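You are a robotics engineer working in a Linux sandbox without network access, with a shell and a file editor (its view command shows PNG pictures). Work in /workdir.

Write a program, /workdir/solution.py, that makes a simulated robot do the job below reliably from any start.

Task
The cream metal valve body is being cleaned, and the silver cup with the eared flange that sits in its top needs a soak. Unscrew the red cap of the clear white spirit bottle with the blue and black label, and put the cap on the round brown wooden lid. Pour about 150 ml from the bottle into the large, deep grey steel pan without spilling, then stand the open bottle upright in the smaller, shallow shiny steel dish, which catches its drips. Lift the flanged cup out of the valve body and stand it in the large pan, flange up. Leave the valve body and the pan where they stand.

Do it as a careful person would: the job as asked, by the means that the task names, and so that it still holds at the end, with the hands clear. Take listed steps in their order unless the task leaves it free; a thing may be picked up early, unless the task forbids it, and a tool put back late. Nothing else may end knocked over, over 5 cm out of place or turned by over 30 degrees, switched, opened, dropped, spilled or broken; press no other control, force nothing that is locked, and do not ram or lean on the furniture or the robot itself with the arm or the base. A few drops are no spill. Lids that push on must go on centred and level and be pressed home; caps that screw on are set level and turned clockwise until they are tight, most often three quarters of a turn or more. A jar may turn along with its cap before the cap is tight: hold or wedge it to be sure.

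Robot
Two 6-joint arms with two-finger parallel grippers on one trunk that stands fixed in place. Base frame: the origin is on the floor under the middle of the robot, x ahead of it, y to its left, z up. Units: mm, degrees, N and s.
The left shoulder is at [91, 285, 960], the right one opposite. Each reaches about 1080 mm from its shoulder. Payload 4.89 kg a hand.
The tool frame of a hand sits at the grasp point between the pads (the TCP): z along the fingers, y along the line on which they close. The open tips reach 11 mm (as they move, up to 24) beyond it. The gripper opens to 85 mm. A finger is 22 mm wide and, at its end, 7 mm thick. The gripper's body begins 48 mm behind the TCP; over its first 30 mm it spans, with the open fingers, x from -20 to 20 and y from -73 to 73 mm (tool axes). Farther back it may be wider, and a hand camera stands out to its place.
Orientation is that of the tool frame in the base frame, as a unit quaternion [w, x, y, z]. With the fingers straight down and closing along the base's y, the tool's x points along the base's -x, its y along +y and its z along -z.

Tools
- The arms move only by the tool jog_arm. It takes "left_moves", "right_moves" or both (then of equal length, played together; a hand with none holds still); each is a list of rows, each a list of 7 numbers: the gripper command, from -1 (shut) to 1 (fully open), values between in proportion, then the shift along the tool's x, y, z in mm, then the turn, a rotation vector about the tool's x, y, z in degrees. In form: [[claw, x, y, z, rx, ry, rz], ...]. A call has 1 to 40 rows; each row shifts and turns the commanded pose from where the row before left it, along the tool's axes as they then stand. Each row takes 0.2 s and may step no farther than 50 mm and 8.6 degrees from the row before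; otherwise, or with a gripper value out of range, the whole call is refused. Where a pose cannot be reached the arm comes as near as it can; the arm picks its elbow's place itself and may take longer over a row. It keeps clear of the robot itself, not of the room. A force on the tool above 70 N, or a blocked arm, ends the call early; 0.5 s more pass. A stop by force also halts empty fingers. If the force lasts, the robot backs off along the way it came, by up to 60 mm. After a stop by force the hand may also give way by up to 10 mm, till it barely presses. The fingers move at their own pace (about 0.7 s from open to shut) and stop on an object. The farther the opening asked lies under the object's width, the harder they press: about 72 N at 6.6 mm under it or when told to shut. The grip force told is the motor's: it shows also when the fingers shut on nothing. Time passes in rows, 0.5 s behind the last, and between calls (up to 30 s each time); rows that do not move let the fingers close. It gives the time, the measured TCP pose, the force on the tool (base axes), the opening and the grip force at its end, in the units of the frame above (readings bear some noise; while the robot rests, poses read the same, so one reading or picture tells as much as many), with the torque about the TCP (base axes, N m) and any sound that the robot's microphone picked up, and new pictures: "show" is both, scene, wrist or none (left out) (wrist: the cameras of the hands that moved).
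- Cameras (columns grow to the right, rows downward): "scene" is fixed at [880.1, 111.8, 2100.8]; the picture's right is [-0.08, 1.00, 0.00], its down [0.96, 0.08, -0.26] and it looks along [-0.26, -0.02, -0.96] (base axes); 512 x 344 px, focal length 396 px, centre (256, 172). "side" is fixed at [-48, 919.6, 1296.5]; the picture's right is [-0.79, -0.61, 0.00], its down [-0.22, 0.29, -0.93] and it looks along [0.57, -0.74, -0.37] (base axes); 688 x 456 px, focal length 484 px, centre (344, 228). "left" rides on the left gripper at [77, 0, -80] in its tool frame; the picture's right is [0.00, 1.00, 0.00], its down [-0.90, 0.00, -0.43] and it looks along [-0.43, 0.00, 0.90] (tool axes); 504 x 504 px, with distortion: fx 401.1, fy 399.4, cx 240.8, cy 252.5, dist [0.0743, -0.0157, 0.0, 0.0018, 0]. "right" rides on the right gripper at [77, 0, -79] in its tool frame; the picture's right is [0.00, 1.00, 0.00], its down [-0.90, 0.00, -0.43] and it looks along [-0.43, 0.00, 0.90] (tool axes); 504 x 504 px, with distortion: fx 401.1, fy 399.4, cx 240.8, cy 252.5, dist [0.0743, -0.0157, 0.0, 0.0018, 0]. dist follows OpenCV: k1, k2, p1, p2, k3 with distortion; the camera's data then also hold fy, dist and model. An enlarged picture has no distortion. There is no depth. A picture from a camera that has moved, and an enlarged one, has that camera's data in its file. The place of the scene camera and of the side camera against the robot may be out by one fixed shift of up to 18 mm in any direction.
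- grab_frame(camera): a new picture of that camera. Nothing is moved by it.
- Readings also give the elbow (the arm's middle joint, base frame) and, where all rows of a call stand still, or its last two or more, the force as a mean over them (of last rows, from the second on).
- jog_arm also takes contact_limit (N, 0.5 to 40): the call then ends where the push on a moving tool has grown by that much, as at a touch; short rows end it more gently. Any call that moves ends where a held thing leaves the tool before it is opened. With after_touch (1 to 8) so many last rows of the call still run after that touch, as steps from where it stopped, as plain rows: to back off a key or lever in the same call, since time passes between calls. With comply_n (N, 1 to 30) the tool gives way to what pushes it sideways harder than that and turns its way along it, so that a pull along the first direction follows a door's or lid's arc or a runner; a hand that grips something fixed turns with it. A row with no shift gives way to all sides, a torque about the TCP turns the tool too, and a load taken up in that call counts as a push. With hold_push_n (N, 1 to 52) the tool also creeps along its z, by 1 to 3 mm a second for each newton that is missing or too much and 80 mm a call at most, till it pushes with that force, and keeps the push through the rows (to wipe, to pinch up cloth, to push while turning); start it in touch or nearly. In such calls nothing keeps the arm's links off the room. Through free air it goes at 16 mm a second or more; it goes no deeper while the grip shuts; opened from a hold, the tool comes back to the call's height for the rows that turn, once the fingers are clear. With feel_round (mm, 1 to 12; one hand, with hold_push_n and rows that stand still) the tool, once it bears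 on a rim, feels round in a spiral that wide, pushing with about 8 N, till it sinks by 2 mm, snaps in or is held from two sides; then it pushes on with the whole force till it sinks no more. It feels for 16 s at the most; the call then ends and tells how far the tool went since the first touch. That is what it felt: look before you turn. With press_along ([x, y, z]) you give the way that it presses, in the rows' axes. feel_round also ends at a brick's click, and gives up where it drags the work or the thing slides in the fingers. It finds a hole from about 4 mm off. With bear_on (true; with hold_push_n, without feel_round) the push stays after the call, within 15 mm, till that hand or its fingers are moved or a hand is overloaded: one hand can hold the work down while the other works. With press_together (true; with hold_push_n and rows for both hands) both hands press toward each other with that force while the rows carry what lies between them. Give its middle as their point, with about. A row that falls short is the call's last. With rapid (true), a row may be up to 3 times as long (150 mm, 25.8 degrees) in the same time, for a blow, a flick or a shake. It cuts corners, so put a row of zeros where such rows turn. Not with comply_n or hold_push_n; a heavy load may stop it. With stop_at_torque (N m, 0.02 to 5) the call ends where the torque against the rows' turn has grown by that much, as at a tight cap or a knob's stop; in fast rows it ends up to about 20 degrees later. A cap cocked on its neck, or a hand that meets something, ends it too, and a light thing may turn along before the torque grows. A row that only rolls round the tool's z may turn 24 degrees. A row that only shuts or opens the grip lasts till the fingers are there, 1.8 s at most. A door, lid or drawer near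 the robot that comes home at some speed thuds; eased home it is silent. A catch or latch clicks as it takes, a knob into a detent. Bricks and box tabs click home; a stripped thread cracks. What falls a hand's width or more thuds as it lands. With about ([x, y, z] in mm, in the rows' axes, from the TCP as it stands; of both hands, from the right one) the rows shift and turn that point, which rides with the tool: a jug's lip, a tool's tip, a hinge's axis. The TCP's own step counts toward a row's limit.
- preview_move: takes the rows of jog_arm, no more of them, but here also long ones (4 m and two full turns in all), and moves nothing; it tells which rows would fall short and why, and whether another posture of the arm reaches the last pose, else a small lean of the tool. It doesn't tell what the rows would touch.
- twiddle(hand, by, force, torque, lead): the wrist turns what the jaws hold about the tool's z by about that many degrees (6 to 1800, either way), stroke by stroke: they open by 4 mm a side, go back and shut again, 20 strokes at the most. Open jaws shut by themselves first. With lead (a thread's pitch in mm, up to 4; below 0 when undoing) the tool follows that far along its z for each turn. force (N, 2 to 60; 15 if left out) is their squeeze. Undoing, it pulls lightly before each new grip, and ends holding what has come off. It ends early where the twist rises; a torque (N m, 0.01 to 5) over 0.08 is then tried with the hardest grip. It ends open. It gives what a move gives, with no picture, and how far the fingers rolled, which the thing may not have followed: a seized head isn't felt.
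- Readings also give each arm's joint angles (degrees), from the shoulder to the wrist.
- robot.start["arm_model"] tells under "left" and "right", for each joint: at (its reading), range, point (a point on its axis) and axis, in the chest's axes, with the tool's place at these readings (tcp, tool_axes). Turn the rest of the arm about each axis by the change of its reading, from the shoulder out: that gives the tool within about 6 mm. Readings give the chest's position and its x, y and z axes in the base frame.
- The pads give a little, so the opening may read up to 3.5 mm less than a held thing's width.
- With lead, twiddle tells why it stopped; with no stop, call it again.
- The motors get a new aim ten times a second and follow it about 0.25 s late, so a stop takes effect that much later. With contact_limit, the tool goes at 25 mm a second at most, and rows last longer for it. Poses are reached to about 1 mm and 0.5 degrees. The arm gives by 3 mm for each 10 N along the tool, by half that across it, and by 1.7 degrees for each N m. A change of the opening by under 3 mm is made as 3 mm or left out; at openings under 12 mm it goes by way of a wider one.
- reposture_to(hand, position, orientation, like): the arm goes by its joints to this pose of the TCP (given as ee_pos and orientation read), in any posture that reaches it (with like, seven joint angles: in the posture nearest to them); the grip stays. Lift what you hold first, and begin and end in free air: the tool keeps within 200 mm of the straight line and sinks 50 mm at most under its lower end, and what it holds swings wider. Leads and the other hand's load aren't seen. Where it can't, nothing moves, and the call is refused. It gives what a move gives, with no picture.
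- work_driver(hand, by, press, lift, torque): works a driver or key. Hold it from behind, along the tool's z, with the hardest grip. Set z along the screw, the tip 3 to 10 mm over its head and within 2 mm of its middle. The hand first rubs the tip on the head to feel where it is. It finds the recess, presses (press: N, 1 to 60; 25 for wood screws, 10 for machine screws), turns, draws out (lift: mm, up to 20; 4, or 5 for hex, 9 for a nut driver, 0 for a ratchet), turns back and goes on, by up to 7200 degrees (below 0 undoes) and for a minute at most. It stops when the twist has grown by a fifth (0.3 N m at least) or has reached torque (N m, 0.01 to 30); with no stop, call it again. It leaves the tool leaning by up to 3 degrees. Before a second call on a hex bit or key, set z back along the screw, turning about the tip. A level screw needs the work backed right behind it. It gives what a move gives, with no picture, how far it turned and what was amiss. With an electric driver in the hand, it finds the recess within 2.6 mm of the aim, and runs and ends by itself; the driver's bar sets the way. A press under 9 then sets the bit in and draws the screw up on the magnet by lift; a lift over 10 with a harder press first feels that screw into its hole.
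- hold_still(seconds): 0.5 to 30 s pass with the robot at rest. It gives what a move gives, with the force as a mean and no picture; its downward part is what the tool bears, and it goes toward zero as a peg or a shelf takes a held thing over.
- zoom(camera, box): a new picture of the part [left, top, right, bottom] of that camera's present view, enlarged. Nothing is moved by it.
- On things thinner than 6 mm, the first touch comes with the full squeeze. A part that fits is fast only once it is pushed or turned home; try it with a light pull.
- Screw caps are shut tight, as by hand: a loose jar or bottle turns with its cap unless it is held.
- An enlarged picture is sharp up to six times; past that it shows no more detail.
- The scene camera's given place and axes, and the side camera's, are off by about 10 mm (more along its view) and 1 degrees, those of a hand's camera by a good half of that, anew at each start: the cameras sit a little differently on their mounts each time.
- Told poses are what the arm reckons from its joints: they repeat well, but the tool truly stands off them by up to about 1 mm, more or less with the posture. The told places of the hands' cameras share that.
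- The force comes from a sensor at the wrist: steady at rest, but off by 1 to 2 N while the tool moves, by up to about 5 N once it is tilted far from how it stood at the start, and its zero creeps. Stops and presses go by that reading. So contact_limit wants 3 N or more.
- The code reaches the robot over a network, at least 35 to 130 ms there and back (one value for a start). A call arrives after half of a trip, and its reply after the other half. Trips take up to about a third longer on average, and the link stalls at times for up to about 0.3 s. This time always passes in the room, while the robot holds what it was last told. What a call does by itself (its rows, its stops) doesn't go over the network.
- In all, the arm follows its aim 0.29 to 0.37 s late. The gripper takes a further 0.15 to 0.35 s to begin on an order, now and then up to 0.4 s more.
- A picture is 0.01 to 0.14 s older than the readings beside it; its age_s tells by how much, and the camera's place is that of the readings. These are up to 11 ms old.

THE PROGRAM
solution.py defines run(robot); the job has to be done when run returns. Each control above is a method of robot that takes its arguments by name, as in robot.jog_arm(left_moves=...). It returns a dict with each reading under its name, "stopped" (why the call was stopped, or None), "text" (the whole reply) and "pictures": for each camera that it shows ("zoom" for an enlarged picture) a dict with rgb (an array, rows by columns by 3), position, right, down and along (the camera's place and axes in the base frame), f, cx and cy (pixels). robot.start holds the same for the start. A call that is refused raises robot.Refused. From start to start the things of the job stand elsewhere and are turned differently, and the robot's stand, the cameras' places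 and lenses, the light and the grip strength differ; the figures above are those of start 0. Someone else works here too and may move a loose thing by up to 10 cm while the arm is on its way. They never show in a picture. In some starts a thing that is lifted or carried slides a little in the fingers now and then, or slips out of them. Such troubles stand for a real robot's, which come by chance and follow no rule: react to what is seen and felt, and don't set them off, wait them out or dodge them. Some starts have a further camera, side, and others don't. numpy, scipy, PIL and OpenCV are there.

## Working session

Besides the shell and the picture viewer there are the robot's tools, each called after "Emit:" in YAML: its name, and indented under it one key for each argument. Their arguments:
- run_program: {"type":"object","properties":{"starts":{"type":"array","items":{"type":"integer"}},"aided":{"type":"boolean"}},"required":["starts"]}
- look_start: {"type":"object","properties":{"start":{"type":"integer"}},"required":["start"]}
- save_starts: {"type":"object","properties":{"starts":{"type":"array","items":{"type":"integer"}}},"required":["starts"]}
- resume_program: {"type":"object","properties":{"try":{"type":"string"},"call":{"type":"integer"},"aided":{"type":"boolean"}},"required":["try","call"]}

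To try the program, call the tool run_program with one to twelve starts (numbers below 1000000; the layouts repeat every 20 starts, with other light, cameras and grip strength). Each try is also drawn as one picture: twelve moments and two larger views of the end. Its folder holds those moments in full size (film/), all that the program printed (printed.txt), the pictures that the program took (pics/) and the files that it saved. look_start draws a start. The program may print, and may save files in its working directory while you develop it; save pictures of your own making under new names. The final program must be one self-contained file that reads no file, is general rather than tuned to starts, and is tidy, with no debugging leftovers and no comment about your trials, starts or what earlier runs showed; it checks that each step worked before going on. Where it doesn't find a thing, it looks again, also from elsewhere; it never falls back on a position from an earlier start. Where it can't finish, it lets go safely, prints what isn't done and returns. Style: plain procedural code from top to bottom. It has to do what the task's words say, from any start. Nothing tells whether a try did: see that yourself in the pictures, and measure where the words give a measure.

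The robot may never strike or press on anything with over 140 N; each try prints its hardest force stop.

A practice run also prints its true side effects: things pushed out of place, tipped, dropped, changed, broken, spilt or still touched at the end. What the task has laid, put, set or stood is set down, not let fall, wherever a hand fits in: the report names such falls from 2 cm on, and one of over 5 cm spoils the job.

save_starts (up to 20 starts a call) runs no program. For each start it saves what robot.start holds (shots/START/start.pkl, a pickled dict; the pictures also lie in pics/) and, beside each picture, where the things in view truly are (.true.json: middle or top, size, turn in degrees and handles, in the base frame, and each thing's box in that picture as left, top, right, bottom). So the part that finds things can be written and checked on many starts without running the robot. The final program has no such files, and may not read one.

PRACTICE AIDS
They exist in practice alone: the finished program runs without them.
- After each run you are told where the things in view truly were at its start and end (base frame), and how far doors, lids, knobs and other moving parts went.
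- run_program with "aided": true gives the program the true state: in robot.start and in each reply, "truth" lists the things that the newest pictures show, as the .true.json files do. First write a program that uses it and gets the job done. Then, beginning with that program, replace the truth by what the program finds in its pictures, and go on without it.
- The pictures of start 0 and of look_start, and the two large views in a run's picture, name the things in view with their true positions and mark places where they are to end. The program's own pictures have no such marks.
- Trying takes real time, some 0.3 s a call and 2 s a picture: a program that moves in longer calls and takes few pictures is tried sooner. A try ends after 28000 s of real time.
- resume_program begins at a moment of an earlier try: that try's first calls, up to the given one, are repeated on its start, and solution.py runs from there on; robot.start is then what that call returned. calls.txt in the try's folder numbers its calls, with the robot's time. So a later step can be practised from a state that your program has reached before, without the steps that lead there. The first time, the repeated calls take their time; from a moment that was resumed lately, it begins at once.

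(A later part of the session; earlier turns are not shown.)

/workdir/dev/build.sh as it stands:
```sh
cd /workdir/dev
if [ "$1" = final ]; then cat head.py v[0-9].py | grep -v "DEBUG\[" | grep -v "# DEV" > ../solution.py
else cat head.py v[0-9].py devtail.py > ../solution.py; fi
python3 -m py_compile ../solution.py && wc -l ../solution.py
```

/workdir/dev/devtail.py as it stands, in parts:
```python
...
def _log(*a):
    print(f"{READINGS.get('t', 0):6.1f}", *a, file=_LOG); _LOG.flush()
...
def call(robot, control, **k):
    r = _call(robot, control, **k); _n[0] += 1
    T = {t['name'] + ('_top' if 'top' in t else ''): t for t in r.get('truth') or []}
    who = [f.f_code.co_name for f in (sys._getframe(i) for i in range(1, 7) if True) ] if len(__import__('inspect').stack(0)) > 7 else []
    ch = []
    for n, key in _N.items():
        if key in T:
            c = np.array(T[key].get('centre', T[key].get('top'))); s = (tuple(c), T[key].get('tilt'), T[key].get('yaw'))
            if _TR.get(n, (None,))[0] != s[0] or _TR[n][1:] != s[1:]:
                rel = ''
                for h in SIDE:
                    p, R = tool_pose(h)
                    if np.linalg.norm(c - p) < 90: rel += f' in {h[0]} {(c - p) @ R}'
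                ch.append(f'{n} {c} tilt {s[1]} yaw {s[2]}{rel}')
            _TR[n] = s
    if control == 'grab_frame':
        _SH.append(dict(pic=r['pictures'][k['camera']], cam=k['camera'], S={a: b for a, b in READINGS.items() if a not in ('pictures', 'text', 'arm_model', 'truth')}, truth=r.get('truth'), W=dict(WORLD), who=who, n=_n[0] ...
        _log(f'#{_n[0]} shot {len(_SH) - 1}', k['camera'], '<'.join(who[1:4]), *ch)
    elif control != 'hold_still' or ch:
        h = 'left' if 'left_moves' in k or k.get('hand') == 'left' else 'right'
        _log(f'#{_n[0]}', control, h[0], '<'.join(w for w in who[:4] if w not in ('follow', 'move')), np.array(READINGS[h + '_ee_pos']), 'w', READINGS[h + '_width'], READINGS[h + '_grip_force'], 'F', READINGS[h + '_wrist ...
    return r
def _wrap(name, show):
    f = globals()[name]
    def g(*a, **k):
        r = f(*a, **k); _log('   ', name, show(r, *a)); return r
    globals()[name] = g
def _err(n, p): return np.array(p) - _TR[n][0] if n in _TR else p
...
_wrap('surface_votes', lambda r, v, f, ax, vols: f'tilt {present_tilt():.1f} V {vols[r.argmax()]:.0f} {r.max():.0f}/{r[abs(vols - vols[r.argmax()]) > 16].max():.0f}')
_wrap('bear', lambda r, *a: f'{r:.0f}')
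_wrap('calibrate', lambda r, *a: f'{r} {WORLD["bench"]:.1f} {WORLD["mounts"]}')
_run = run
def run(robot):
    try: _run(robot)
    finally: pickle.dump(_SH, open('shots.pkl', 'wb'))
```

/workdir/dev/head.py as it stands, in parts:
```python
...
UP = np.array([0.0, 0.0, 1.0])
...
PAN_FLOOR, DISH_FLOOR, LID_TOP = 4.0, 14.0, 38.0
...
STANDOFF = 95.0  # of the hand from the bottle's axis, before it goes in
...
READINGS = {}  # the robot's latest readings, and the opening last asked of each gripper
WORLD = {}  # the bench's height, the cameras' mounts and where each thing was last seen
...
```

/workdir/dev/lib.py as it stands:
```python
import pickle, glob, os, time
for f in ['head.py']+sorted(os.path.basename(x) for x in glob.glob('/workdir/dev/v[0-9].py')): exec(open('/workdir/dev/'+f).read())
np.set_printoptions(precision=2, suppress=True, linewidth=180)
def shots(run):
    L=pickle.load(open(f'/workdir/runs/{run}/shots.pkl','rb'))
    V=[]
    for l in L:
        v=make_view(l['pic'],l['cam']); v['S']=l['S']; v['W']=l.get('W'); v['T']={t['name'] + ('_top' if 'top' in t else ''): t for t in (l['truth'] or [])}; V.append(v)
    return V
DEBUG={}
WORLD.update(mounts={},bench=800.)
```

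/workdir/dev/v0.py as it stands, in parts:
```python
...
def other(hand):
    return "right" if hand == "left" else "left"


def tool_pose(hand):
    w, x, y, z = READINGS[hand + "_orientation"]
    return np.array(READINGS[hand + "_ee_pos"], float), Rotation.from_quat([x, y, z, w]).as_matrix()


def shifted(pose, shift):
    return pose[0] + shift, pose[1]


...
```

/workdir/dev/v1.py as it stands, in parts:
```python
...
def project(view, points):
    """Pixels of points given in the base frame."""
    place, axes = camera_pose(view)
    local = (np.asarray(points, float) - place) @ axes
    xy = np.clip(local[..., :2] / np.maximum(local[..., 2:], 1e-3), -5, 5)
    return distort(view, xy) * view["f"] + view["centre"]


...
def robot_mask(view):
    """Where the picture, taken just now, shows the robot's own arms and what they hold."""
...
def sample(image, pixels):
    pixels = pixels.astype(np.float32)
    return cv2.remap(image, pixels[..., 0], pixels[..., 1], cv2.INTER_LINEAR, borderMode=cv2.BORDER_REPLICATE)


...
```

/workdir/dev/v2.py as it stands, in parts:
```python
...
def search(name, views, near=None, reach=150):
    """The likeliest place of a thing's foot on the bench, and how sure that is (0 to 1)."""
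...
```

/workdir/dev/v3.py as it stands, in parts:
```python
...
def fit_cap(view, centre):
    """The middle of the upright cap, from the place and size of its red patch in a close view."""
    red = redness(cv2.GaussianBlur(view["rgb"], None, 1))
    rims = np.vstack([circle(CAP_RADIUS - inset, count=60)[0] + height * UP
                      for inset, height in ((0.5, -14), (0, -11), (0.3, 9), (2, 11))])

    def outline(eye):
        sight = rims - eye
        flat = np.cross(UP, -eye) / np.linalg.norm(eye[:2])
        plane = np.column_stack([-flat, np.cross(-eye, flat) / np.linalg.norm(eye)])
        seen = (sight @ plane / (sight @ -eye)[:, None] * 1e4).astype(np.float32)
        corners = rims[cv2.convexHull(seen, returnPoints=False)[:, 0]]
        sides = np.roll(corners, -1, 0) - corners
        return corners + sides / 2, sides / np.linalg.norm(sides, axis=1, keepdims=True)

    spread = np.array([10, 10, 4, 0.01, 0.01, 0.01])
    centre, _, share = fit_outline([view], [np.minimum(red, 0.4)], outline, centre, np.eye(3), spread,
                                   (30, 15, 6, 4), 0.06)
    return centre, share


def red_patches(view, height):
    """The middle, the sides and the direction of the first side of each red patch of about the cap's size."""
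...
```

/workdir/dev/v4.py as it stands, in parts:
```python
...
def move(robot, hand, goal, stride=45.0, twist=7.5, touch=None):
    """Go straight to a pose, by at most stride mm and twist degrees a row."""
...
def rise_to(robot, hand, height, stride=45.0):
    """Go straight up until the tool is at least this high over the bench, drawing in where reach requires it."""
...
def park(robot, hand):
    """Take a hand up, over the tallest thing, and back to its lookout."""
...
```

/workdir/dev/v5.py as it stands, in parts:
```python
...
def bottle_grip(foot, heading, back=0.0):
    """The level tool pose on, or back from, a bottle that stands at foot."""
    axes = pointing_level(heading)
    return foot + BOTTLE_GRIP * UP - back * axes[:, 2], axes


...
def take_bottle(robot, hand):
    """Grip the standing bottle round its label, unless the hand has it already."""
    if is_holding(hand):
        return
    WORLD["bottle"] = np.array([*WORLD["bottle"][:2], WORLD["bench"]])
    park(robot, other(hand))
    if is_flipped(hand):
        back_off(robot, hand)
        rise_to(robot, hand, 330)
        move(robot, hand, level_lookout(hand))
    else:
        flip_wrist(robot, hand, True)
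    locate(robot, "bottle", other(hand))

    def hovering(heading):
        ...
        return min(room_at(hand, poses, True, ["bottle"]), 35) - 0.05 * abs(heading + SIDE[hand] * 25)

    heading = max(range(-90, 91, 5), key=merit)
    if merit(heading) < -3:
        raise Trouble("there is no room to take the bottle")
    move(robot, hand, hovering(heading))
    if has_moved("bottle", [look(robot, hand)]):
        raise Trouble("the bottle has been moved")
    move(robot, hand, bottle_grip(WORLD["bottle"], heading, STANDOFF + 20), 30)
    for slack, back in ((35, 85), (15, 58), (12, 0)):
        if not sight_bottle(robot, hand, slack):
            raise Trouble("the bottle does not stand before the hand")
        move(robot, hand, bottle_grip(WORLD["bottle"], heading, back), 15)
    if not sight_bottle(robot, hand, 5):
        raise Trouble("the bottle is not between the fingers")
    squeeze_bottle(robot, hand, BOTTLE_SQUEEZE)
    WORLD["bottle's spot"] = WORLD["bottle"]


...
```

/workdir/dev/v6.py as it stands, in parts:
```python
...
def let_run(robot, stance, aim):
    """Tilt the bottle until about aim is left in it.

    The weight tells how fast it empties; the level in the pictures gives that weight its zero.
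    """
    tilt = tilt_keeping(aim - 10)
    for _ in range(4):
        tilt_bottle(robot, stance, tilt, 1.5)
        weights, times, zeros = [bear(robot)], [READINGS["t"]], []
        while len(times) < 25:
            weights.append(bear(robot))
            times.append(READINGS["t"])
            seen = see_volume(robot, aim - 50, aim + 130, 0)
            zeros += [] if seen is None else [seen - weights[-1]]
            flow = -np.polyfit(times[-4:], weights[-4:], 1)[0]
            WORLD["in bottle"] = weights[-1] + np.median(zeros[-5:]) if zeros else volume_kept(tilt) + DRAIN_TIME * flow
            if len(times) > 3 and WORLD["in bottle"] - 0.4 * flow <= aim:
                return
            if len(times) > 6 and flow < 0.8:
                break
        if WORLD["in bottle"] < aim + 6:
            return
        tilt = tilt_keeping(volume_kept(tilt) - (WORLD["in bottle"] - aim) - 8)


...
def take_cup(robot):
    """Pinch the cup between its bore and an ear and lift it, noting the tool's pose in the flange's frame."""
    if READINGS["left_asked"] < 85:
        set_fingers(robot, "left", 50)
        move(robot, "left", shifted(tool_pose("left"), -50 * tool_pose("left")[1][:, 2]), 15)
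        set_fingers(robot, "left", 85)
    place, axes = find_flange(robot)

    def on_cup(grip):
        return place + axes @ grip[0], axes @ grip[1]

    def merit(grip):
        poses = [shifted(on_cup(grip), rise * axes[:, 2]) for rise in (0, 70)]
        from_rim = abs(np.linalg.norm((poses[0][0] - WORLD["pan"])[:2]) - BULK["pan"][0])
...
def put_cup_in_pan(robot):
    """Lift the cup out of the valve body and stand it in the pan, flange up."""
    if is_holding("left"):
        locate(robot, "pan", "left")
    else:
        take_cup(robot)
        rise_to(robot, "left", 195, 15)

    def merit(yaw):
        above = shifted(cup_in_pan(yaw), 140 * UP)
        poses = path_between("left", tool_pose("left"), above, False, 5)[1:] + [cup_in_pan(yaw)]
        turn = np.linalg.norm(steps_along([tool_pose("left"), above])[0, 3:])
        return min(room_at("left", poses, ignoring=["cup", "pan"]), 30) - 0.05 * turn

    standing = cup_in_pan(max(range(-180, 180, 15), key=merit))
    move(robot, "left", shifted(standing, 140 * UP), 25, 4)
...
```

```bash
cd /workdir/dev && cat > ed.py <<'E'
def sub(f,a,b,n=1):
    s=open(f).read(); assert s.count(a)>=1,(f,a); open(f,'w').write(s.replace(a,b,n))
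def cut(f,a,b,new=''):
    s=open(f).read(); i=s.index(a); j=s.index(b,i) if b else len(s); open(f,'w').write(s[:i]+new+s[j:])
E
python3 - <<'E'
from ed import *
sub('v6.py','''        move(robot, "left", shifted(tool_pose("left"), -50 * tool_pose("left")[1][:, 2]), 15)
''','''        rise_to(robot, "left", 195, 15)
''')
sub('v6.py','if len(times) > 3 and','if len(times) > 2 and')
sub('v5.py','''    WORLD["bottle"] = np.array([*WORLD["bottle"][:2], WORLD["bench"]])
    park(robot, other(hand))
''','''    WORLD["bottle"] = np.array([*WORLD["bottle"][:2], WORLD["bench"]])
    park(robot, other(hand))
''')
sub('v5.py','''    move(robot, hand, bottle_grip(WORLD["bottle"], heading, STANDOFF + 20), 30)
''','''    in_dish = np.linalg.norm(WORLD["bottle"] - WORLD["dish"]) < 40
    WORLD["bottle"] = WORLD["bottle"] + in_dish * DISH_FLOOR * UP
    move(robot, hand, bottle_grip(WORLD["bottle"], heading, STANDOFF + 20), 30)
''')
sub('v5.py','''    WORLD["bottle's spot"] = WORLD["bottle"]
''','''    if not in_dish:
        WORLD["bottle's spot"] = WORLD["bottle"]
''')
sub('v3.py','''    return centre, share
''','''    return centre, share * (np.median(sample(red, project(view, centre + rims[None] / 2))) > 0.25)
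''')
sub('devtail.py',"_wrap('bear'","_wrap('red_patches', lambda r, *a: ' ; '.join(f'{_err(\"cap\", p[0])} {np.array(p[1])} {p[2]:.0f}' for p in r))\n_wrap('bear'")
sub('devtail.py',"_run = run","_print = print\ndef print(*a): _print(*a); _log('PRINT', *a)\n_run = run")
sub('devtail.py',"for t in r.get('truth') or []}","for t in r.get('truth') or [] if t['name'] != 'lid' or max(t['size']) < 42}")
E
python3 -c "
from lib import *
V=shots('010_start1'); print(V[0]['T']['lid'], V[46]['T'].get('lid'),V[47]['T'].get('lid'))
W=V[12]['W']
for i in (23,24,26,50,20):
    v=V[i]; WORLD.update(v['W']); READINGS.update(v['S']); v['robot']=robot_mask(v); print(i,red_patches(v,851))
v=V[16]; print(fit_cap(v,np.array([470,76,1033.])))
"; sh build.sh
```

```text
{'name': 'lid', 'centre': [465.0, 79.0, 1035.0], 'size': [35.0, 35.0, 22.0], 'yaw': 134.0, 'tilt': 0, 'foot_top_z': [1024.0, 1046.0]} {'name': 'lid', 'centre': [870.0, -575.0, 953.0], 'size': [66.0, 66.0, 46.0], 'yaw': 110.0, 'tilt': 0, 'foot_top_z': [930.0, 976.0]} {'name': 'lid', 'centre': [870.0, -575.0, 953.0], 'size': [66.0, 66.0, 46.0], 'yaw': 110.0, 'tilt': 0, 'foot_top_z': [930.0, 976.0]}
23 [(array([524. , -83.5, 851. ]), (40.305084228515625, 36.06244659423828), 45.0)]
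24 [(array([524.6 , -84.55, 851.  ]), (37.565940856933594, 39.57840347290039), 63.43495178222656)]
26 [(array([525.5 , -84.25, 851.  ]), (37.5, 39.0), 90.0)]
50 [(array([525.5 , -84.25, 851.  ]), (37.5, 39.0), 90.0)]
20 []
(array([ 465.38,   79.04, 1035.72]), np.float64(0.9841269841269841))
1466 ../solution.py
```

Emit:
run_program:
  starts: [3,14,16]
  aided: true

```text
start 3: the program crashed; ended at 3 s after 1 calls; force stops 0; side effects: none; picture: runs/011_start3/film.png
truly, at the start (base frame, mm): white spirit bottle middle [662.0, 234.0, 921.0], turned 7.0 degrees; wooden lid middle [630.0, 72.0, 819.0], turned -3.0 degrees; wash pan middle [675.0, 411.0, 838.0], turned -174.0 degrees; parts dish top [565.0, -307.0, 814.0], turned 163.0 degrees; flanged cup middle [961.0, 135.0, 905.0], turned -82.0 degrees; wash pan top [675.0, 411.0, 804.0], turned -174.0 degrees; lid middle [662.0, 234.0, 1035.0], turned 7.0 degrees
truly, at the end (base frame, mm): white spirit bottle middle [662.0, 234.0, 921.0], turned 7.0 degrees; wooden lid middle [630.0, 72.0, 819.0], turned -3.0 degrees; wash pan middle [675.0, 411.0, 838.0], turned -174.0 degrees; parts dish top [565.0, -307.0, 814.0], turned 163.0 degrees; flanged cup middle [961.0, 135.0, 905.0], turned -82.0 degrees; wash pan top [675.0, 411.0, 804.0], turned -174.0 degrees; lid middle [662.0, 234.0, 1035.0], turned 7.0 degrees; degreaser spray trigger middle [777.0, -516.0, 1025.0], turned to -0.0 degrees (shut 0.0, open 20.0)
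truly, parts that move: degreaser spray trigger turns from 0 (shut) to 20 (open) degrees: -0 at the start, -0 to -0 on the way, -0 at the end
Traceback (most recent call last):
  File "solution.py", line 1465, in run
    try: _run(robot)
         ~~~~^^^^^^^
  File "solution.py", line 1401, in run
    step(robot)
    ~~~~^^^^^^^
  File "solution.py", line 790, in survey
    park(robot, hand)
    ~~~~^^^^^^^^^^^^^
  File "solution.py", line 720, in park
    move(robot, hand, lookout(hand))
    ~~~~^^^^^^^^^^^^^^^^^^^^^^^^^^^^
  File "solution.py", line 667, in move
    return follow(robot, hand, poses, touch)
  File "solution.py", line 647, in follow
    stopped = call(robot, "jog_arm", **{hand + "_moves": rows}, **options)["stopped"]
              ~~~~^^^^^^^^^^^^^^^^^^^^^^^^^^^^^^^^^^^^^^^^^^^^^^^^^^^^^^^^
  File "solution.py", line 1445, in call
    _log(f'#{_n[0]}', control, h[0], '<'.join(w for w in who[:4] if w not in ('follow', 'move')), np.array(READINGS[h + '_ee_pos']), 'w', READINGS[h + '_width'], READINGS[h + '_grip_force'], 'F', READINGS[h + '_wrist_force'], (r['stopped'] or '')[:90], r.get('fingers rolled', ''), '||' if ch else '', *ch)
    ~~~~^^^^^^^^^^^^^^^^^^^^^^^^^^^^^^^^^^^^^^^^^^^^^^^^^^^^^^^^^^^^^^^^^^^^^^^^^^^^^^^^^^^^^^^^^^^^^^^^^^^^^^^^^^^^^^^^^^^^^^^^^^^^^^^^^^^^^^^^^^^^^^^^^^^^^^^^^^^^^^^^^^^^^^^^^^^^^^^^^^^^^^^^^^^^^^^^^^^^^^^^^^^^^^^^^^^^^^^^^^^^^^^^^^^^^^^^^^^^^^^^^^^^^^^^^^^^^^^^^^^^^^^^^^^^^^^^^^^^^^^^^^^^^^^^^^^^^^^^^^
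  File "solution.py", line 1423, in _log
    print(f"{READINGS.get('t', 0):6.1f}", *a, file=_LOG); _LOG.flush()
    ~~~~~^^^^^^^^^^^^^^^^^^^^^^^^^^^^^^^^^^^^^^^^^^^^^^^
TypeError: print() got an unexpected keyword argument 'file'

start 14: the program crashed; ended at 2 s after 1 calls; force stops 0; side effects: none; picture: runs/011_start14/film.png
truly, at the start (base frame, mm): white spirit bottle middle [589.0, 6.0, 921.0], turned 120.0 degrees; wooden lid middle [541.0, -362.0, 819.0], turned -144.0 degrees; wash pan middle [509.0, 364.0, 838.0], turned -153.0 degrees; parts dish top [543.0, -550.0, 814.0], turned 83.0 degrees; flanged cup middle [911.0, 35.0, 905.0], turned -82.0 degrees; wash pan top [509.0, 364.0, 804.0], turned -153.0 degrees; lid middle [589.0, 6.0, 1035.0], turned 120.0 degrees
truly, at the end (base frame, mm): white spirit bottle middle [589.0, 6.0, 921.0], turned 120.0 degrees; wooden lid middle [541.0, -362.0, 819.0], turned -144.0 degrees; wash pan middle [509.0, 364.0, 838.0], turned -153.0 degrees; parts dish top [543.0, -550.0, 814.0], turned 83.0 degrees; flanged cup middle [911.0, 35.0, 905.0], turned -82.0 degrees; wash pan top [509.0, 364.0, 804.0], turned -153.0 degrees; lid middle [589.0, 6.0, 1035.0], turned 120.0 degrees; degreaser spray trigger middle [727.0, -616.0, 1025.0], turned to -0.0 degrees (shut 0.0, open 20.0)
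truly, parts that move: degreaser spray trigger turns from 0 (shut) to 20 (open) degrees: -0 at the start, -0 to -0 on the way, -0 at the end
Traceback (most recent call last):
  File "solution.py", line 1465, in run
    try: _run(robot)
         ~~~~^^^^^^^
  File "solution.py", line 1401, in run
    step(robot)
    ~~~~^^^^^^^
  File "solution.py", line 790, in survey
    park(robot, hand)
    ~~~~^^^^^^^^^^^^^
  File "solution.py", line 720, in park
    move(robot, hand, lookout(hand))
    ~~~~^^^^^^^^^^^^^^^^^^^^^^^^^^^^
  File "solution.py", line 667, in move
    return follow(robot, hand, poses, touch)
  File "solution.py", line 647, in follow
    stopped = call(robot, "jog_arm", **{hand + "_moves": rows}, **options)["stopped"]
              ~~~~^^^^^^^^^^^^^^^^^^^^^^^^^^^^^^^^^^^^^^^^^^^^^^^^^^^^^^^^
  File "solution.py", line 1445, in call
    _log(f'#{_n[0]}', control, h[0], '<'.join(w for w in who[:4] if w not in ('follow', 'move')), np.array(READINGS[h + '_ee_pos']), 'w', READINGS[h + '_width'], READINGS[h + '_grip_force'], 'F', READINGS[h + '_wrist_force'], (r['stopped'] or '')[:90], r.get('fingers rolled', ''), '||' if ch else '', *ch)
    ~~~~^^^^^^^^^^^^^^^^^^^^^^^^^^^^^^^^^^^^^^^^^^^^^^^^^^^^^^^^^^^^^^^^^^^^^^^^^^^^^^^^^^^^^^^^^^^^^^^^^^^^^^^^^^^^^^^^^^^^^^^^^^^^^^^^^^^^^^^^^^^^^^^^^^^^^^^^^^^^^^^^^^^^^^^^^^^^^^^^^^^^^^^^^^^^^^^^^^^^^^^^^^^^^^^^^^^^^^^^^^^^^^^^^^^^^^^^^^^^^^^^^^^^^^^^^^^^^^^^^^^^^^^^^^^^^^^^^^^^^^^^^^^^^^^^^^^^^^^^^^
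  File "solution.py", line 1423, in _log
    print(f"{READINGS.get('t', 0):6.1f}", *a, file=_LOG); _LOG.flush()
    ~~~~~^^^^^^^^^^^^^^^^^^^^^^^^^^^^^^^^^^^^^^^^^^^^^^^
TypeError: print() got an unexpected keyword argument 'file'

start 16: the program crashed; ended at 2 s after 1 calls; force stops 0; side effects: none; picture: runs/011_start16/film.png
truly, at the start (base frame, mm): white spirit bottle middle [600.0, -77.0, 921.0], turned 53.0 degrees; wooden lid middle [521.0, 96.0, 819.0], turned 15.0 degrees; wash pan middle [592.0, 494.0, 838.0], turned 77.0 degrees; parts dish top [538.0, -395.0, 814.0], turned -98.0 degrees; flanged cup middle [961.0, 135.0, 905.0], turned -82.0 degrees; wash pan top [592.0, 494.0, 804.0], turned 77.0 degrees; lid middle [600.0, -77.0, 1035.0], turned 53.0 degrees; steel parts dish middle [538.0, -395.0, 821.0], turned -98.0 degrees; degreaser spray trigger middle [777.0, -516.0, 1025.0], turned to -0.0 degrees (shut 0.0, open 20.0)
truly, at the end (base frame, mm): white spirit bottle middle [600.0, -77.0, 921.0], turned 53.0 degrees; wooden lid middle [521.0, 96.0, 819.0], turned 15.0 degrees; wash pan middle [592.0, 494.0, 838.0], turned 77.0 degrees; parts dish top [538.0, -395.0, 814.0], turned -98.0 degrees; flanged cup middle [961.0, 135.0, 905.0], turned -82.0 degrees; wash pan top [592.0, 494.0, 804.0], turned 77.0 degrees; lid middle [600.0, -77.0, 1035.0], turned 53.0 degrees; degreaser spray trigger middle [777.0, -516.0, 1025.0], turned to -0.0 degrees (shut 0.0, open 20.0)
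truly, parts that move: degreaser spray trigger turns from 0 (shut) to 20 (open) degrees: -0 at the start, -0 to -0 on the way, -0 at the end
Traceback (most recent call last):
  File "solution.py", line 1465, in run
    try: _run(robot)
         ~~~~^^^^^^^
  File "solution.py", line 1401, in run
    step(robot)
    ~~~~^^^^^^^
  File "solution.py", line 790, in survey
    park(robot, hand)
    ~~~~^^^^^^^^^^^^^
  File "solution.py", line 720, in park
    move(robot, hand, lookout(hand))
    ~~~~^^^^^^^^^^^^^^^^^^^^^^^^^^^^
  File "solution.py", line 667, in move
    return follow(robot, hand, poses, touch)
  File "solution.py", line 647, in follow
    stopped = call(robot, "jog_arm", **{hand + "_moves": rows}, **options)["stopped"]
              ~~~~^^^^^^^^^^^^^^^^^^^^^^^^^^^^^^^^^^^^^^^^^^^^^^^^^^^^^^^^
  File "solution.py", line 1445, in call
    _log(f'#{_n[0]}', control, h[0], '<'.join(w for w in who[:4] if w not in ('follow', 'move')), np.array(READINGS[h + '_ee_pos']), 'w', READINGS[h + '_width'], READINGS[h + '_grip_force'], 'F', READINGS[h + '_wrist_force'], (r['stopped'] or '')[:90], r.get('fingers rolled', ''), '||' if ch else '', *ch)
    ~~~~^^^^^^^^^^^^^^^^^^^^^^^^^^^^^^^^^^^^^^^^^^^^^^^^^^^^^^^^^^^^^^^^^^^^^^^^^^^^^^^^^^^^^^^^^^^^^^^^^^^^^^^^^^^^^^^^^^^^^^^^^^^^^^^^^^^^^^^^^^^^^^^^^^^^^^^^^^^^^^^^^^^^^^^^^^^^^^^^^^^^^^^^^^^^^^^^^^^^^^^^^^^^^^^^^^^^^^^^^^^^^^^^^^^^^^^^^^^^^^^^^^^^^^^^^^^^^^^^^^^^^^^^^^^^^^^^^^^^^^^^^^^^^^^^^^^^^^^^^^
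  File "solution.py", line 1423, in _log
    print(f"{READINGS.get('t', 0):6.1f}", *a, file=_LOG); _LOG.flush()
    ~~~~~^^^^^^^^^^^^^^^^^^^^^^^^^^^^^^^^^^^^^^^^^^^^^^^
TypeError: print() got an unexpected keyword argument 'file'
```

```bash
cd /workdir/dev && python3 - <<'E'
from ed import *
sub('devtail.py','''    print(f"{READINGS.get''','''    _print(f"{READINGS.get''')
sub('devtail.py','''    finally: pickle''','''    except Exception as e:
        import traceback
        _print('CRASH', repr(e), [(f.name, f.lineno) for f in traceback.extract_tb(e.__traceback__)])
    finally: pickle''')
E
sh build.sh; rm -rf ../runs/011_*
```

```text
1469 ../solution.py
```

Emit:
run_program:
  starts: [3,14,16]
  aided: true

```text
start 3: the program ran to its end; ended at 309 s after 178 calls; force stops 0; side effects: none; picture: runs/012_start3/film.png
truly, at the start (base frame, mm): white spirit bottle middle [662.0, 234.0, 921.0], turned 7.0 degrees; wooden lid middle [630.0, 72.0, 819.0], turned -3.0 degrees; wash pan middle [675.0, 411.0, 838.0], turned -174.0 degrees; parts dish top [565.0, -307.0, 814.0], turned 163.0 degrees; flanged cup middle [961.0, 135.0, 905.0], turned -82.0 degrees; wash pan top [675.0, 411.0, 804.0], turned -174.0 degrees; lid middle [662.0, 234.0, 1035.0], turned 7.0 degrees
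truly, at the end (base frame, mm): white spirit bottle middle [557.0, -307.0, 935.0], turned -40.0 degrees; wooden lid middle [630.0, 72.0, 819.0], turned -3.0 degrees; wash pan middle [675.0, 411.0, 838.0], turned -174.0 degrees; parts dish top [565.0, -307.0, 814.0], turned 163.0 degrees; flanged cup middle [682.0, 402.0, 832.0], turned -71.0 degrees; wash pan top [675.0, 411.0, 804.0], turned -174.0 degrees; degreaser spray trigger middle [777.0, -516.0, 1025.0], turned to -0.0 degrees (shut 0.0, open 20.0)
truly, parts that move: degreaser spray trigger turns from 0 (shut) to 20 (open) degrees: -0 at the start, -0 to -0 on the way, -0 at the end
Trying to pour 150 ml into the pan: the left hand fell short of its aim.
Poured about 144 ml.
The job is done.

start 14: the program ran to its end; ended at 331 s after 205 calls; force stops 0; side effects: none; picture: runs/012_start14/film.png
truly, at the start (base frame, mm): white spirit bottle middle [589.0, 6.0, 921.0], turned 120.0 degrees; wooden lid middle [541.0, -362.0, 819.0], turned -144.0 degrees; wash pan middle [509.0, 364.0, 838.0], turned -153.0 degrees; parts dish top [543.0, -550.0, 814.0], turned 83.0 degrees; flanged cup middle [911.0, 35.0, 905.0], turned -82.0 degrees; wash pan top [509.0, 364.0, 804.0], turned -153.0 degrees; lid middle [589.0, 6.0, 1035.0], turned 120.0 degrees
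truly, at the end (base frame, mm): white spirit bottle middle [577.0, 6.0, 921.0], turned 134.0 degrees; wooden lid middle [541.0, -362.0, 819.0], turned -144.0 degrees; wash pan middle [509.0, 364.0, 838.0], turned -153.0 degrees; parts dish top [543.0, -550.0, 814.0], turned 83.0 degrees; flanged cup middle [911.0, 35.0, 905.0], turned -82.0 degrees; wash pan top [509.0, 364.0, 804.0], turned -153.0 degrees; degreaser spray trigger middle [727.0, -616.0, 1025.0], turned to -0.0 degrees (shut 0.0, open 20.0)
truly, parts that move: degreaser spray trigger turns from 0 (shut) to 20 (open) degrees: -0 at the start, -0 to -0 on the way, -0 at the end
Poured about 169 ml.
Trying to stand the bottle in the dish: the bottle is not to be seen.
Trying to stand the bottle in the dish: the bottle is not to be seen.
Trying to stand the bottle in the dish: the bottle is not to be seen.
Trying to stand the bottle in the dish: the bottle is not to be seen.
Not done: stand the bottle in the dish; stand the cup in the pan.

start 16: the program ran to its end; ended at 222 s after 130 calls; force stops 0; side effects: none; picture: runs/012_start16/film.png
truly, at the start (base frame, mm): white spirit bottle middle [600.0, -77.0, 921.0], turned 53.0 degrees; wooden lid middle [521.0, 96.0, 819.0], turned 15.0 degrees; wash pan middle [592.0, 494.0, 838.0], turned 77.0 degrees; parts dish top [538.0, -395.0, 814.0], turned -98.0 degrees; flanged cup middle [961.0, 135.0, 905.0], turned -82.0 degrees; wash pan top [592.0, 494.0, 804.0], turned 77.0 degrees; lid middle [600.0, -77.0, 1035.0], turned 53.0 degrees; steel parts dish middle [538.0, -395.0, 821.0], turned -98.0 degrees; degreaser spray trigger middle [777.0, -516.0, 1025.0], turned to -0.0 degrees (shut 0.0, open 20.0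)
truly, at the end (base frame, mm): white spirit bottle middle [527.0, -389.0, 935.0], turned 45.0 degrees; wooden lid middle [521.0, 96.0, 819.0], turned 15.0 degrees; wash pan middle [592.0, 494.0, 838.0], turned 77.0 degrees; parts dish top [538.0, -395.0, 814.0], turned -98.0 degrees; flanged cup middle [961.0, 135.0, 905.0], turned -82.0 degrees; wash pan top [592.0, 494.0, 804.0], turned 77.0 degrees; steel parts dish middle [538.0, -395.0, 821.0], turned -98.0 degrees; degreaser spray trigger middle [777.0, -516.0, 1025.0], turned to -0.0 degrees (shut 0.0, open 20.0); wire brush middle [765.0, -350.0, 820.0], turned -86.0 degrees; degreaser spray middle [790.0, -550.0, 935.0], turned -70.0 degrees
truly, parts that move: degreaser spray trigger turns from 0 (shut) to 20 (open) degrees: -0 at the start, -0 to -0 on the way, -0 at the end
Poured about 153 ml.
Trying to stand the bottle in the dish: the left hand fell short of its aim.
Trying to stand the bottle in the dish: the left hand fell short of its aim.
Trying to stand the bottle in the dish: the left hand fell short of its aim.
Trying to stand the bottle in the dish: the left hand fell short of its aim.
Trying to free the left hand: the left hand fell short of its aim.
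Not done: stand the bottle in the dish; stand the cup in the pan.
```

```bash
cd /workdir && cat > dev/lg.sh <<'E'
# lg.sh run pattern before after
grep -E -B${3:-0} -A${4:-0} "$2" /workdir/runs/$1/log.txt | sed -E 's/call<//; s/jog_arm //; s/  +/ /g; s/\[ /[/g' | cut -c1-${W:-190}
E
sh dev/lg.sh 012_start3 "PRINT Trying" 8 8; echo; sh dev/lg.sh 012_start16 "PRINT Trying" 12 2 | head -30
```

```text
 169.2 #84 r park [516.7 -382.4 1319.6] w 85.2 0.0 F [0.1, 0.7, -0.3] 
 169.2 #85 shot 25 left look<lift_bottle<bring_to_pan bottle [562. 399. 1026.] tilt 1 yaw -14.0 in l [6.3 1.2 2.4]
 169.2 fit_label [1.5 2.6 -3.1] lean -3.5 0.83
 169.2 #86 shot 26 scene look<bring_to_pan<pour bottle [562. 400. 1026.] tilt 1 yaw -14.0 in l [6.3 0.2 2.4]
 169.2 search pan ['s'] [5. 1.] 0.64
 173.9 #87 l carry_bottle [551.3 485.8 1019.9] w 69.5 21.0 F [2.3, -3.3, -4.2] || bottle [553. 487. 1026.] tilt 0 yaw 46.0 in l [6.1 0.9 1.9]
 176.4 #88 l tilt_bottle<gauge_bottle [552.2 486.4 1009.2] w 69.5 21.2 F [2.2, -2.8, -4.2] || bottle [556. 486. 1014.] tilt 32 yaw 48.0 in l [5.9 0.4 1.6]
 178.8 #89 l tilt_bottle<pour [552.2 486.1 1020.3] w 69.5 20.5 F [2.1, -2.7, -4.7] || bottle [553. 487. 1026.] tilt 1 yaw 46.0 in l [5.7 0.2 1.2]
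 178.8 PRINT Trying to pour 150 ml into the pan: the left hand fell short of its aim.
 179.8 #91 shot 27 left look<lift_bottle<bring_to_pan
 179.8 fit_label [1.5 2.9 -2.5] lean -3.5 0.89
 179.8 #92 shot 28 scene look<bring_to_pan<pour
 179.8 search pan ['s'] [5. 1.] 0.61
 181.7 #93 l carry_bottle [566.3 507. 1020.3] w 69.5 21.0 F [2.7, -3.2, -4.5] || bottle [568. 508. 1026.] tilt 1 yaw 36.0 in l [5.7 0.7 1.9]
 185.6 #94 l tilt_bottle<gauge_bottle [566.8 507.4 981.7] w 69.5 21.1 F [2.1, -3.3, -4.1] || bottle [572. 505. 984.] tilt 62 yaw 43.0 in l [6. 0.6 1.5]
 187.6 #96 shot 29 left look<see_volume<gauge_bottle
 187.6 fit_label [-1.1 4. -0.4] lean -3.0 0.88

 202.8 #116 shot 39 scene look<stand_bottle_in_dish<run
 202.8 #117 shot 40 right look<stand_bottle_in_dish<run bottle [542. -398. 1018.] tilt 3 yaw 45.0 in l [-3.6 0.2 5.2]
 202.8 search dish ['s', 'r'] [0. -1.] 0.56
 204.2 #119 shot 41 left look<stand_bottle<stand_bottle_in_dish
 204.2 fit_label [0.7 -1.5 1.3] lean -6.8 0.95
 206.1 #120 l carry_bottle [533.9 -392.4 983.8] w 70.0 18.6 F [-6.6, -2.4, -3.1] || bottle [538. -395. 979.] tilt 4 yaw 45.0 in l [-4.2 0.2 5.4]
 211.9 #121 l stand_bottle [533. -391.9 942. ] w 70.0 19.1 F [-6.5, -2.1, -2.4] stopped in row 26 (left hand): the force on the tool changed by as much as was asked; the || bottle [537. -395
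 213.4 #122 l set_fingers<back_off<stand_bottle [533. -391.8 942. ] w 85.3 0.0 F [-6.6, -1.7, 0.1] || bottle [527. -389. 935.] tilt 0 yaw 45.0 in l [-7.7 0.6 -5.7]
 215.7 #123 l back_off [455.8 -347.8 941.8] w 85.3 0.1 F [-6.2, -2.0, 0.1] 
 216.7 #125 shot 42 left look<sight_bottle<stand_bottle
 216.7 fit_label [-2. 0.3 1.6] lean -0.0 0.89
 218.7 #126 l rise_to [456.6 -347.2 1100.4] w 85.3 0.1 F [-6.3, -1.4, -0.6] 
 218.7 PRINT Trying to stand the bottle in the dish: the left hand fell short of its aim.
 219.6 #127 l rise_to [456.4 -347.3 1100.3] w 85.3 0.0 F [-6.6, -1.7, -0.5] 
 219.6 PRINT Trying to stand the bottle in the dish: the left hand fell short of its aim.
 220.4 #128 l rise_to [456.5 -347.3 1100.2] w 85.3 0.0 F [-6.2, -1.8, -0.1] 
 220.4 PRINT Trying to stand the bottle in the dish: the left hand fell short of its aim.
 221.3 #129 l rise_to [456.4 -347.3 1100.2] w 85.3 0.1 F [-6.0, -1.9, -0.2] 
 221.3 PRINT Trying to stand the bottle in the dish: the left hand fell short of its aim.
 222.2 #130 l rise_to [456.5 -347.3 1100.2] w 85.3 0.2 F [-6.3, -2.0, -0.3] 
 222.2 PRINT Trying to free the left hand: the left hand fell short of its aim.
 222.2 PRINT Not done: stand the bottle in the dish; stand the cup in the pan.
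```

```bash
cd /workdir && for s in 3 14 16; do echo == $s; sh dev/lg.sh 012_start$s "surface_votes|  bear" | sed 's/surface_votes tilt//' | tr '\n' ';'; echo; done; sh dev/lg.sh 012_start14 "PRINT Trying" 34 0 | head -36
```

```text
== 3
 187.6  61.7 V 474 274/76;--; 192.6  81.0 V 484 656/380;--; 195.6 bear 469; 196.7 bear 442;--; 196.7  87.6 V 392 391/179; 197.9 bear 418;--; 197.9  87.6 V 374 463/193;--; 199.1 bear 401;--; 199.1  87.6 V 364 701/227; 200.3 bear 392;--; 200.3  87.6 V 356 748/198; 201.5 bear 386;--; 201.5  87.6 V 350 722/232; 202.7 bear 375;--; 202.7  87.6 V 346 598/260; 204.0 bear 370;--; 204.0  87.6 V 344 622/253;--; 208.0  81.2 V 340 352/259;
== 14
 165.6  62.1 V 544 334/197;--; 170.4  78.9 V 542 564/95;--; 173.5 bear 443;--; 174.6 bear 408;--; 174.6  86.0 V 450 739/308; 175.9 bear 387;--; 175.9  86.0 V 438 689/298;--; 177.2 bear 374;--; 177.2  86.0 V 426 644/347; 178.5 bear 365;--; 178.5  86.0 V 416 625/393; 179.8 bear 356;--; 179.8  86.0 V 408 612/363; 181.0 bear 354;--; 181.0  86.0 V 404 612/362; 182.3 bear 341;--; 182.3  86.0 V 398 587/293;--; 186.4  78.8 V 373 404/225;
== 16
 167.9  61.9 V 656 397/197;--; 172.3  71.8 V 656 462/172;--; 175.9 bear 289; 177.0 bear 263;--; 177.0  82.7 V 568 630/422; 178.2 bear 234;--; 178.2  82.7 V 538 593/383; 179.5 bear 224;--; 179.5  82.7 V 530 695/296; 180.7 bear 212;--; 180.7  82.7 V 524 658/329; 181.9 bear 212;--; 181.9  82.7 V 516 595/238; 183.2 bear 196;--; 183.2  82.7 V 510 652/349;--; 187.4  71.9 V 503 376/154;
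 208.4 #120 l set_fingers<back_off<stand_bottle [588.1 6.1 937.1] w 85.2 0.1 F [2.6, 2.4, 0.4] || bottle [578. 6. 922.] tilt 0 yaw 134.0 in l [-16.3 0.1 -7.9]
 210.9 #121 l back_off [493.2 5.9 936.7] w 85.2 0.1 F [3.1, 2.1, 0.1] || bottle [577. 6. 921.] tilt 0 yaw 134.0 in l [-4.1 0.3 85.2]
 211.9 #123 shot 38 left look<sight_bottle<stand_bottle
 211.9 fit_label [-1.7 -0.6 2.5] lean -0.0 0.97
 214.2 #124 l rise_to [493.1 5.6 1131.1] w 85.2 0.0 F [2.9, 1.8, -0.5] 
 217.3 #125 l flip_wrist [600.5 378.8 1302.4] w 85.2 0.0 F [3.6, 2.4, 0.2] 
 221.7 #126 reposture_to l flip_wrist<park<take_bottle [518. 383.7 1321.1] w 85.2 0.1 F [0.5, -1.0, -0.2] 
 222.6 #127 r flip_wrist [517.9 -383.4 1320.8] w 85.2 0.0 F [0.5, -0.3, -0.3] 
 226.7 #128 reposture_to r flip_wrist<take_bottle<lift_bottle [599.4 -380. 1300.9] w 85.2 0.1 F [-0.8, 3.1, 1.2] 
 226.7 #129 shot 39 scene look<locate<take_bottle
 226.7 #130 shot 40 left look<locate<take_bottle
 226.7 search bottle ['s', 'l'] [8.3 -2.6] 0.19
 226.7 search bottle ['l'] [10.3 145.4] 0.01
 229.4 #131 l look_from [535.6 106.7 1270.4] w 85.2 0.1 F [0.6, -0.5, -0.1] 
 230.5 #133 shot 41 left look<look_from<locate
 230.5 search bottle ['s', 'l', 'l'] [1. -2.] 0.28
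 230.5 search bottle ['l'] [-1. 6.] 0.39
 232.3 #134 l look_from [517.7 -0.6 1262.6] w 85.2 0.1 F [0.4, -1.2, -0.1] 
 233.4 #136 shot 42 left look<look_from<locate
 233.4 search bottle ['s', 'l', 'l', 'l'] [1. -2.] 0.28
 233.4 search bottle ['l'] [-3. 0.] 0.33
 236.9 #137 l look_from [617.5 400. 1263.5] w 85.2 0.2 F [0.5, -1.0, -0.6] 
 237.9 #139 shot 43 left look<look_from<locate
 237.9 search bottle ['s', 'l', 'l', 'l', 'l'] [1. -2.] 0.28
 237.9 search bottle ['l'] [357. 388.] 0.25
 241.5 #140 l look_from [599.2 50.4 1263.8] w 85.2 0.0 F [-0.2, -0.5, -0.7] 
 242.6 #142 shot 44 left look<look_from<locate
 242.6 search bottle ['s', 'l', 'l', 'l', 'l', 'l'] [1. -2.] 0.26
 242.6 search bottle ['l'] [203. -134.] 0.27
 245.2 #143 l look_from [571.8 -58.4 1289. ] w 85.2 0.0 F [0.6, 0.4, -0.2] 
 246.2 #145 shot 45 left look<look_from<locate
 246.2 search bottle ['s', 'l', 'l', 'l', 'l', 'l', 'l'] [1. 0.] 0.25
 246.2 search bottle ['l'] [197. -152.] 0.24
 250.5 #146 l park [516.6 382.9 1322.4] w 85.2 0.1 F [0.3, -0.6, -0.3] 
 250.5 PRINT Trying to stand the bottle in the dish: the bottle is not to be seen.
 251.4 #147 r take_bottle [599.8 -379.7 1300.9] w 85.2 0.0 F [-1.3, 2.2, 1.3] 
```

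```bash
cd /workdir && cat > dev/inhand.py <<'E'
import sys,re
for run in sys.argv[1:]:
    print('==',run); last={}
    for l in open(f'/workdir/runs/{run}/log.txt'):
        for m in re.finditer(r'(bottle|cap|cup) \[([^\]]*)\] tilt (\d+) yaw (\S+) in (\w) \[([^\]]*)\]',l):
            v=[float(x) for x in m[6].split()]; k=m[1]
            if k not in last or max(abs(a-b) for a,b in zip(v,last[k]))>1.6:
                last[k]=v; w=re.search(r' w (\S+ \S+)',l)
                print(' '.join(l.split()[:5]).replace('call<','')[:60],w[1] if w else '','|',k,m[2].split()[-1],'tilt',m[3],m[5],v)
E
python3 dev/inhand.py 012_start14 012_start16 012_start3; for s in 14 16 3; do sh dev/lg.sh 012_start$s "fit_label" | awk '{print $1, $(NF-1), $NF}' | tr '\n' ';'; echo; done
```

```text
== 012_start14
79.2 #47 jog_arm l set_fingers<squeeze_bottle<take_bottle 72.5 12.8 | bottle 922. tilt 0 l [5.2, -0.1, 1.8]
89.2 #53 jog_arm r cap_on_bottle 85.2 0.1 | cap 1036. tilt 0 r [-3.5, -0.4, 69.7]
119.5 #59 twiddle r [ 34.1 67.7 | cap 1044. tilt 0 r [-0.4, -0.3, 17.6]
154.8 #80 jog_arm l carry_bottle 71.3 14.2 | bottle 1025. tilt 0 l [3.3, 0.8, 2.1]
163.6 #85 jog_arm l tilt_bottle<gauge_bottle 70.8 12.4 | bottle 981. tilt 62 l [-4.3, -0.4, 1.4]
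191.2 #111 jog_arm l tilt_bottle<pour 70.8 11.6 | bottle 1010. tilt 3 l [-11.5, -0.4, 0.9]
197.2 #115 jog_arm l carry_bottle 70.8 11.6 | bottle 1037. tilt 3 l [-13.6, -0.3, -0.1]
208.4 #120 jog_arm l set_fingers<back_off<stand_bottle 85.2 0.1 | bottle 922. tilt 0 l [-16.3, 0.1, -7.9]
210.9 #121 jog_arm l back_off 85.2 0.1 | bottle 921. tilt 0 l [-4.1, 0.3, 85.2]
== 012_start16
85.3 #51 jog_arm r cap_on_bottle 85.3 0.0 | bottle 922. tilt 0 l [5.2, 0.0, 3.5]
85.3 #51 jog_arm r cap_on_bottle 85.3 0.0 | cap 1036. tilt 0 r [-2.3, 1.6, 67.9]
116.2 #57 twiddle r [ 34.3 81.6 | cap 1044. tilt 0 r [-0.3, -0.3, 17.6]
136.5 #67 jog_arm l carry_bottle 70.0 19.0 | bottle 1022. tilt 1 l [1.3, 0.3, 4.7]
199.5 #112 jog_arm l carry_bottle 70.0 19.0 | bottle 1018. tilt 3 l [-4.4, 0.2, 5.5]
213.4 #122 jog_arm l set_fingers<back_off<stand_bottle 85.3 0.0 | bottle 935. tilt 0 l [-7.7, 0.6, -5.7]
== 012_start3
79.9 #47 jog_arm l set_fingers<squeeze_bottle<take_bottle 71.5 9.2 | bottle 922. tilt 0 l [7.0, 0.2, 1.3]
99.4 #57 jog_arm r cap_on_bottle 85.2 0.0 | cap 1141. tilt 0 r [-1.4, -0.1, 69.5]
130.5 #63 twiddle r [ 34.5 72.1 | cap 1150. tilt 0 r [1.8, 0.0, 16.8]
235.8 #133 jog_arm l set_fingers<back_off<stand_bottle 85.2 0.0 | bottle 935. tilt 0 l [3.5, 1.1, -4.6]
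270.7 #154 jog_arm l set_fingers<take_cup<put_cup_in_pan 34.5 75.7 | cup 905. tilt 5 l [10.0, -48.3, 33.2]
69.9 -0.0 0.86;-- -- --;72.2 -0.0 0.87;-- -- --;74.5 -0.0 0.89;-- -- --;77.6 -0.0 0.92;-- -- --;89.2 -0.6 0.83;-- -- --;155.9 -0.7 0.82;-- -- --;165.6 -4.8 0.95;-- -- --;170.4 -5.3 0.95;-- -- --;174.6 -4.6 0.96;-- -- --;175.9 -4.6 0.97;-- -- --;177.2 -4.6 0.95;-- -- --;178.5 -4.2 0.96;-- -- --;179.8 -4.7 0.96;-- -- --;181.0 -4.9 0.96;-- -- --;182.3 -4.4 0.96;-- -- --;186.4 -4.9 0.95;-- -- --;192.3 -0.0 0.07;192.3 2.7 0.58;192.3 1.3 0.11;192.3 10.6 0.57;192.3 0.0 0.03;-- -- --;198.3 0.1 0.03;198.3 0.2 0.45;198.3 0.1 0.04;198.3 8.3 0.45;198.3 0.0 0.01;-- -- --;211.9 -0.0 0.97;
69.0 0.0 0.91;-- -- --;71.3 -0.0 0.93;-- -- --;73.5 -0.0 0.93;-- -- --;76.5 -0.0 0.95;-- -- --;85.3 -1.2 0.86;-- -- --;130.7 -1.9 0.82;-- -- --;160.1 -1.9 0.87;-- -- --;167.9 -2.8 0.87;-- -- --;172.3 -2.3 0.86;-- -- --;177.0 -2.6 0.84;-- -- --;178.2 -2.9 0.83;-- -- --;179.5 -2.7 0.83;-- -- --;180.7 -3.0 0.86;-- -- --;181.9 -2.8 0.84;-- -- --;183.2 -2.9 0.83;-- -- --;187.4 -3.9 0.84;-- -- --;192.8 -2.2 0.89;-- -- --;204.2 -6.8 0.95;-- -- --;216.7 -0.0 0.89;
70.6 -0.0 0.93;-- -- --;72.9 -0.0 0.91;-- -- --;75.2 -0.0 0.88;-- -- --;78.2 -0.0 0.86;-- -- --;90.8 -1.5 0.88;-- -- --;99.4 -2.9 0.92;-- -- --;140.5 -4.3 0.89;-- -- --;169.2 -3.5 0.83;-- -- --;179.8 -3.5 0.89;-- -- --;187.6 -3.0 0.88;-- -- --;192.6 -2.6 0.83;-- -- --;196.7 -2.7 0.82;-- -- --;197.9 -2.9 0.80;-- -- --;199.1 -2.8 0.79;-- -- --;200.3 -3.3 0.80;-- -- --;201.5 -2.6 0.80;-- -- --;202.7 -2.7 0.83;-- -- --;204.0 -2.8 0.82;-- -- --;208.0 -3.2 0.83;-- -- --;214.1 -3.4 0.86;-- -- --;226.1 -3.7 0.84;-- -- --;239.4 -0.0 0.88;
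```

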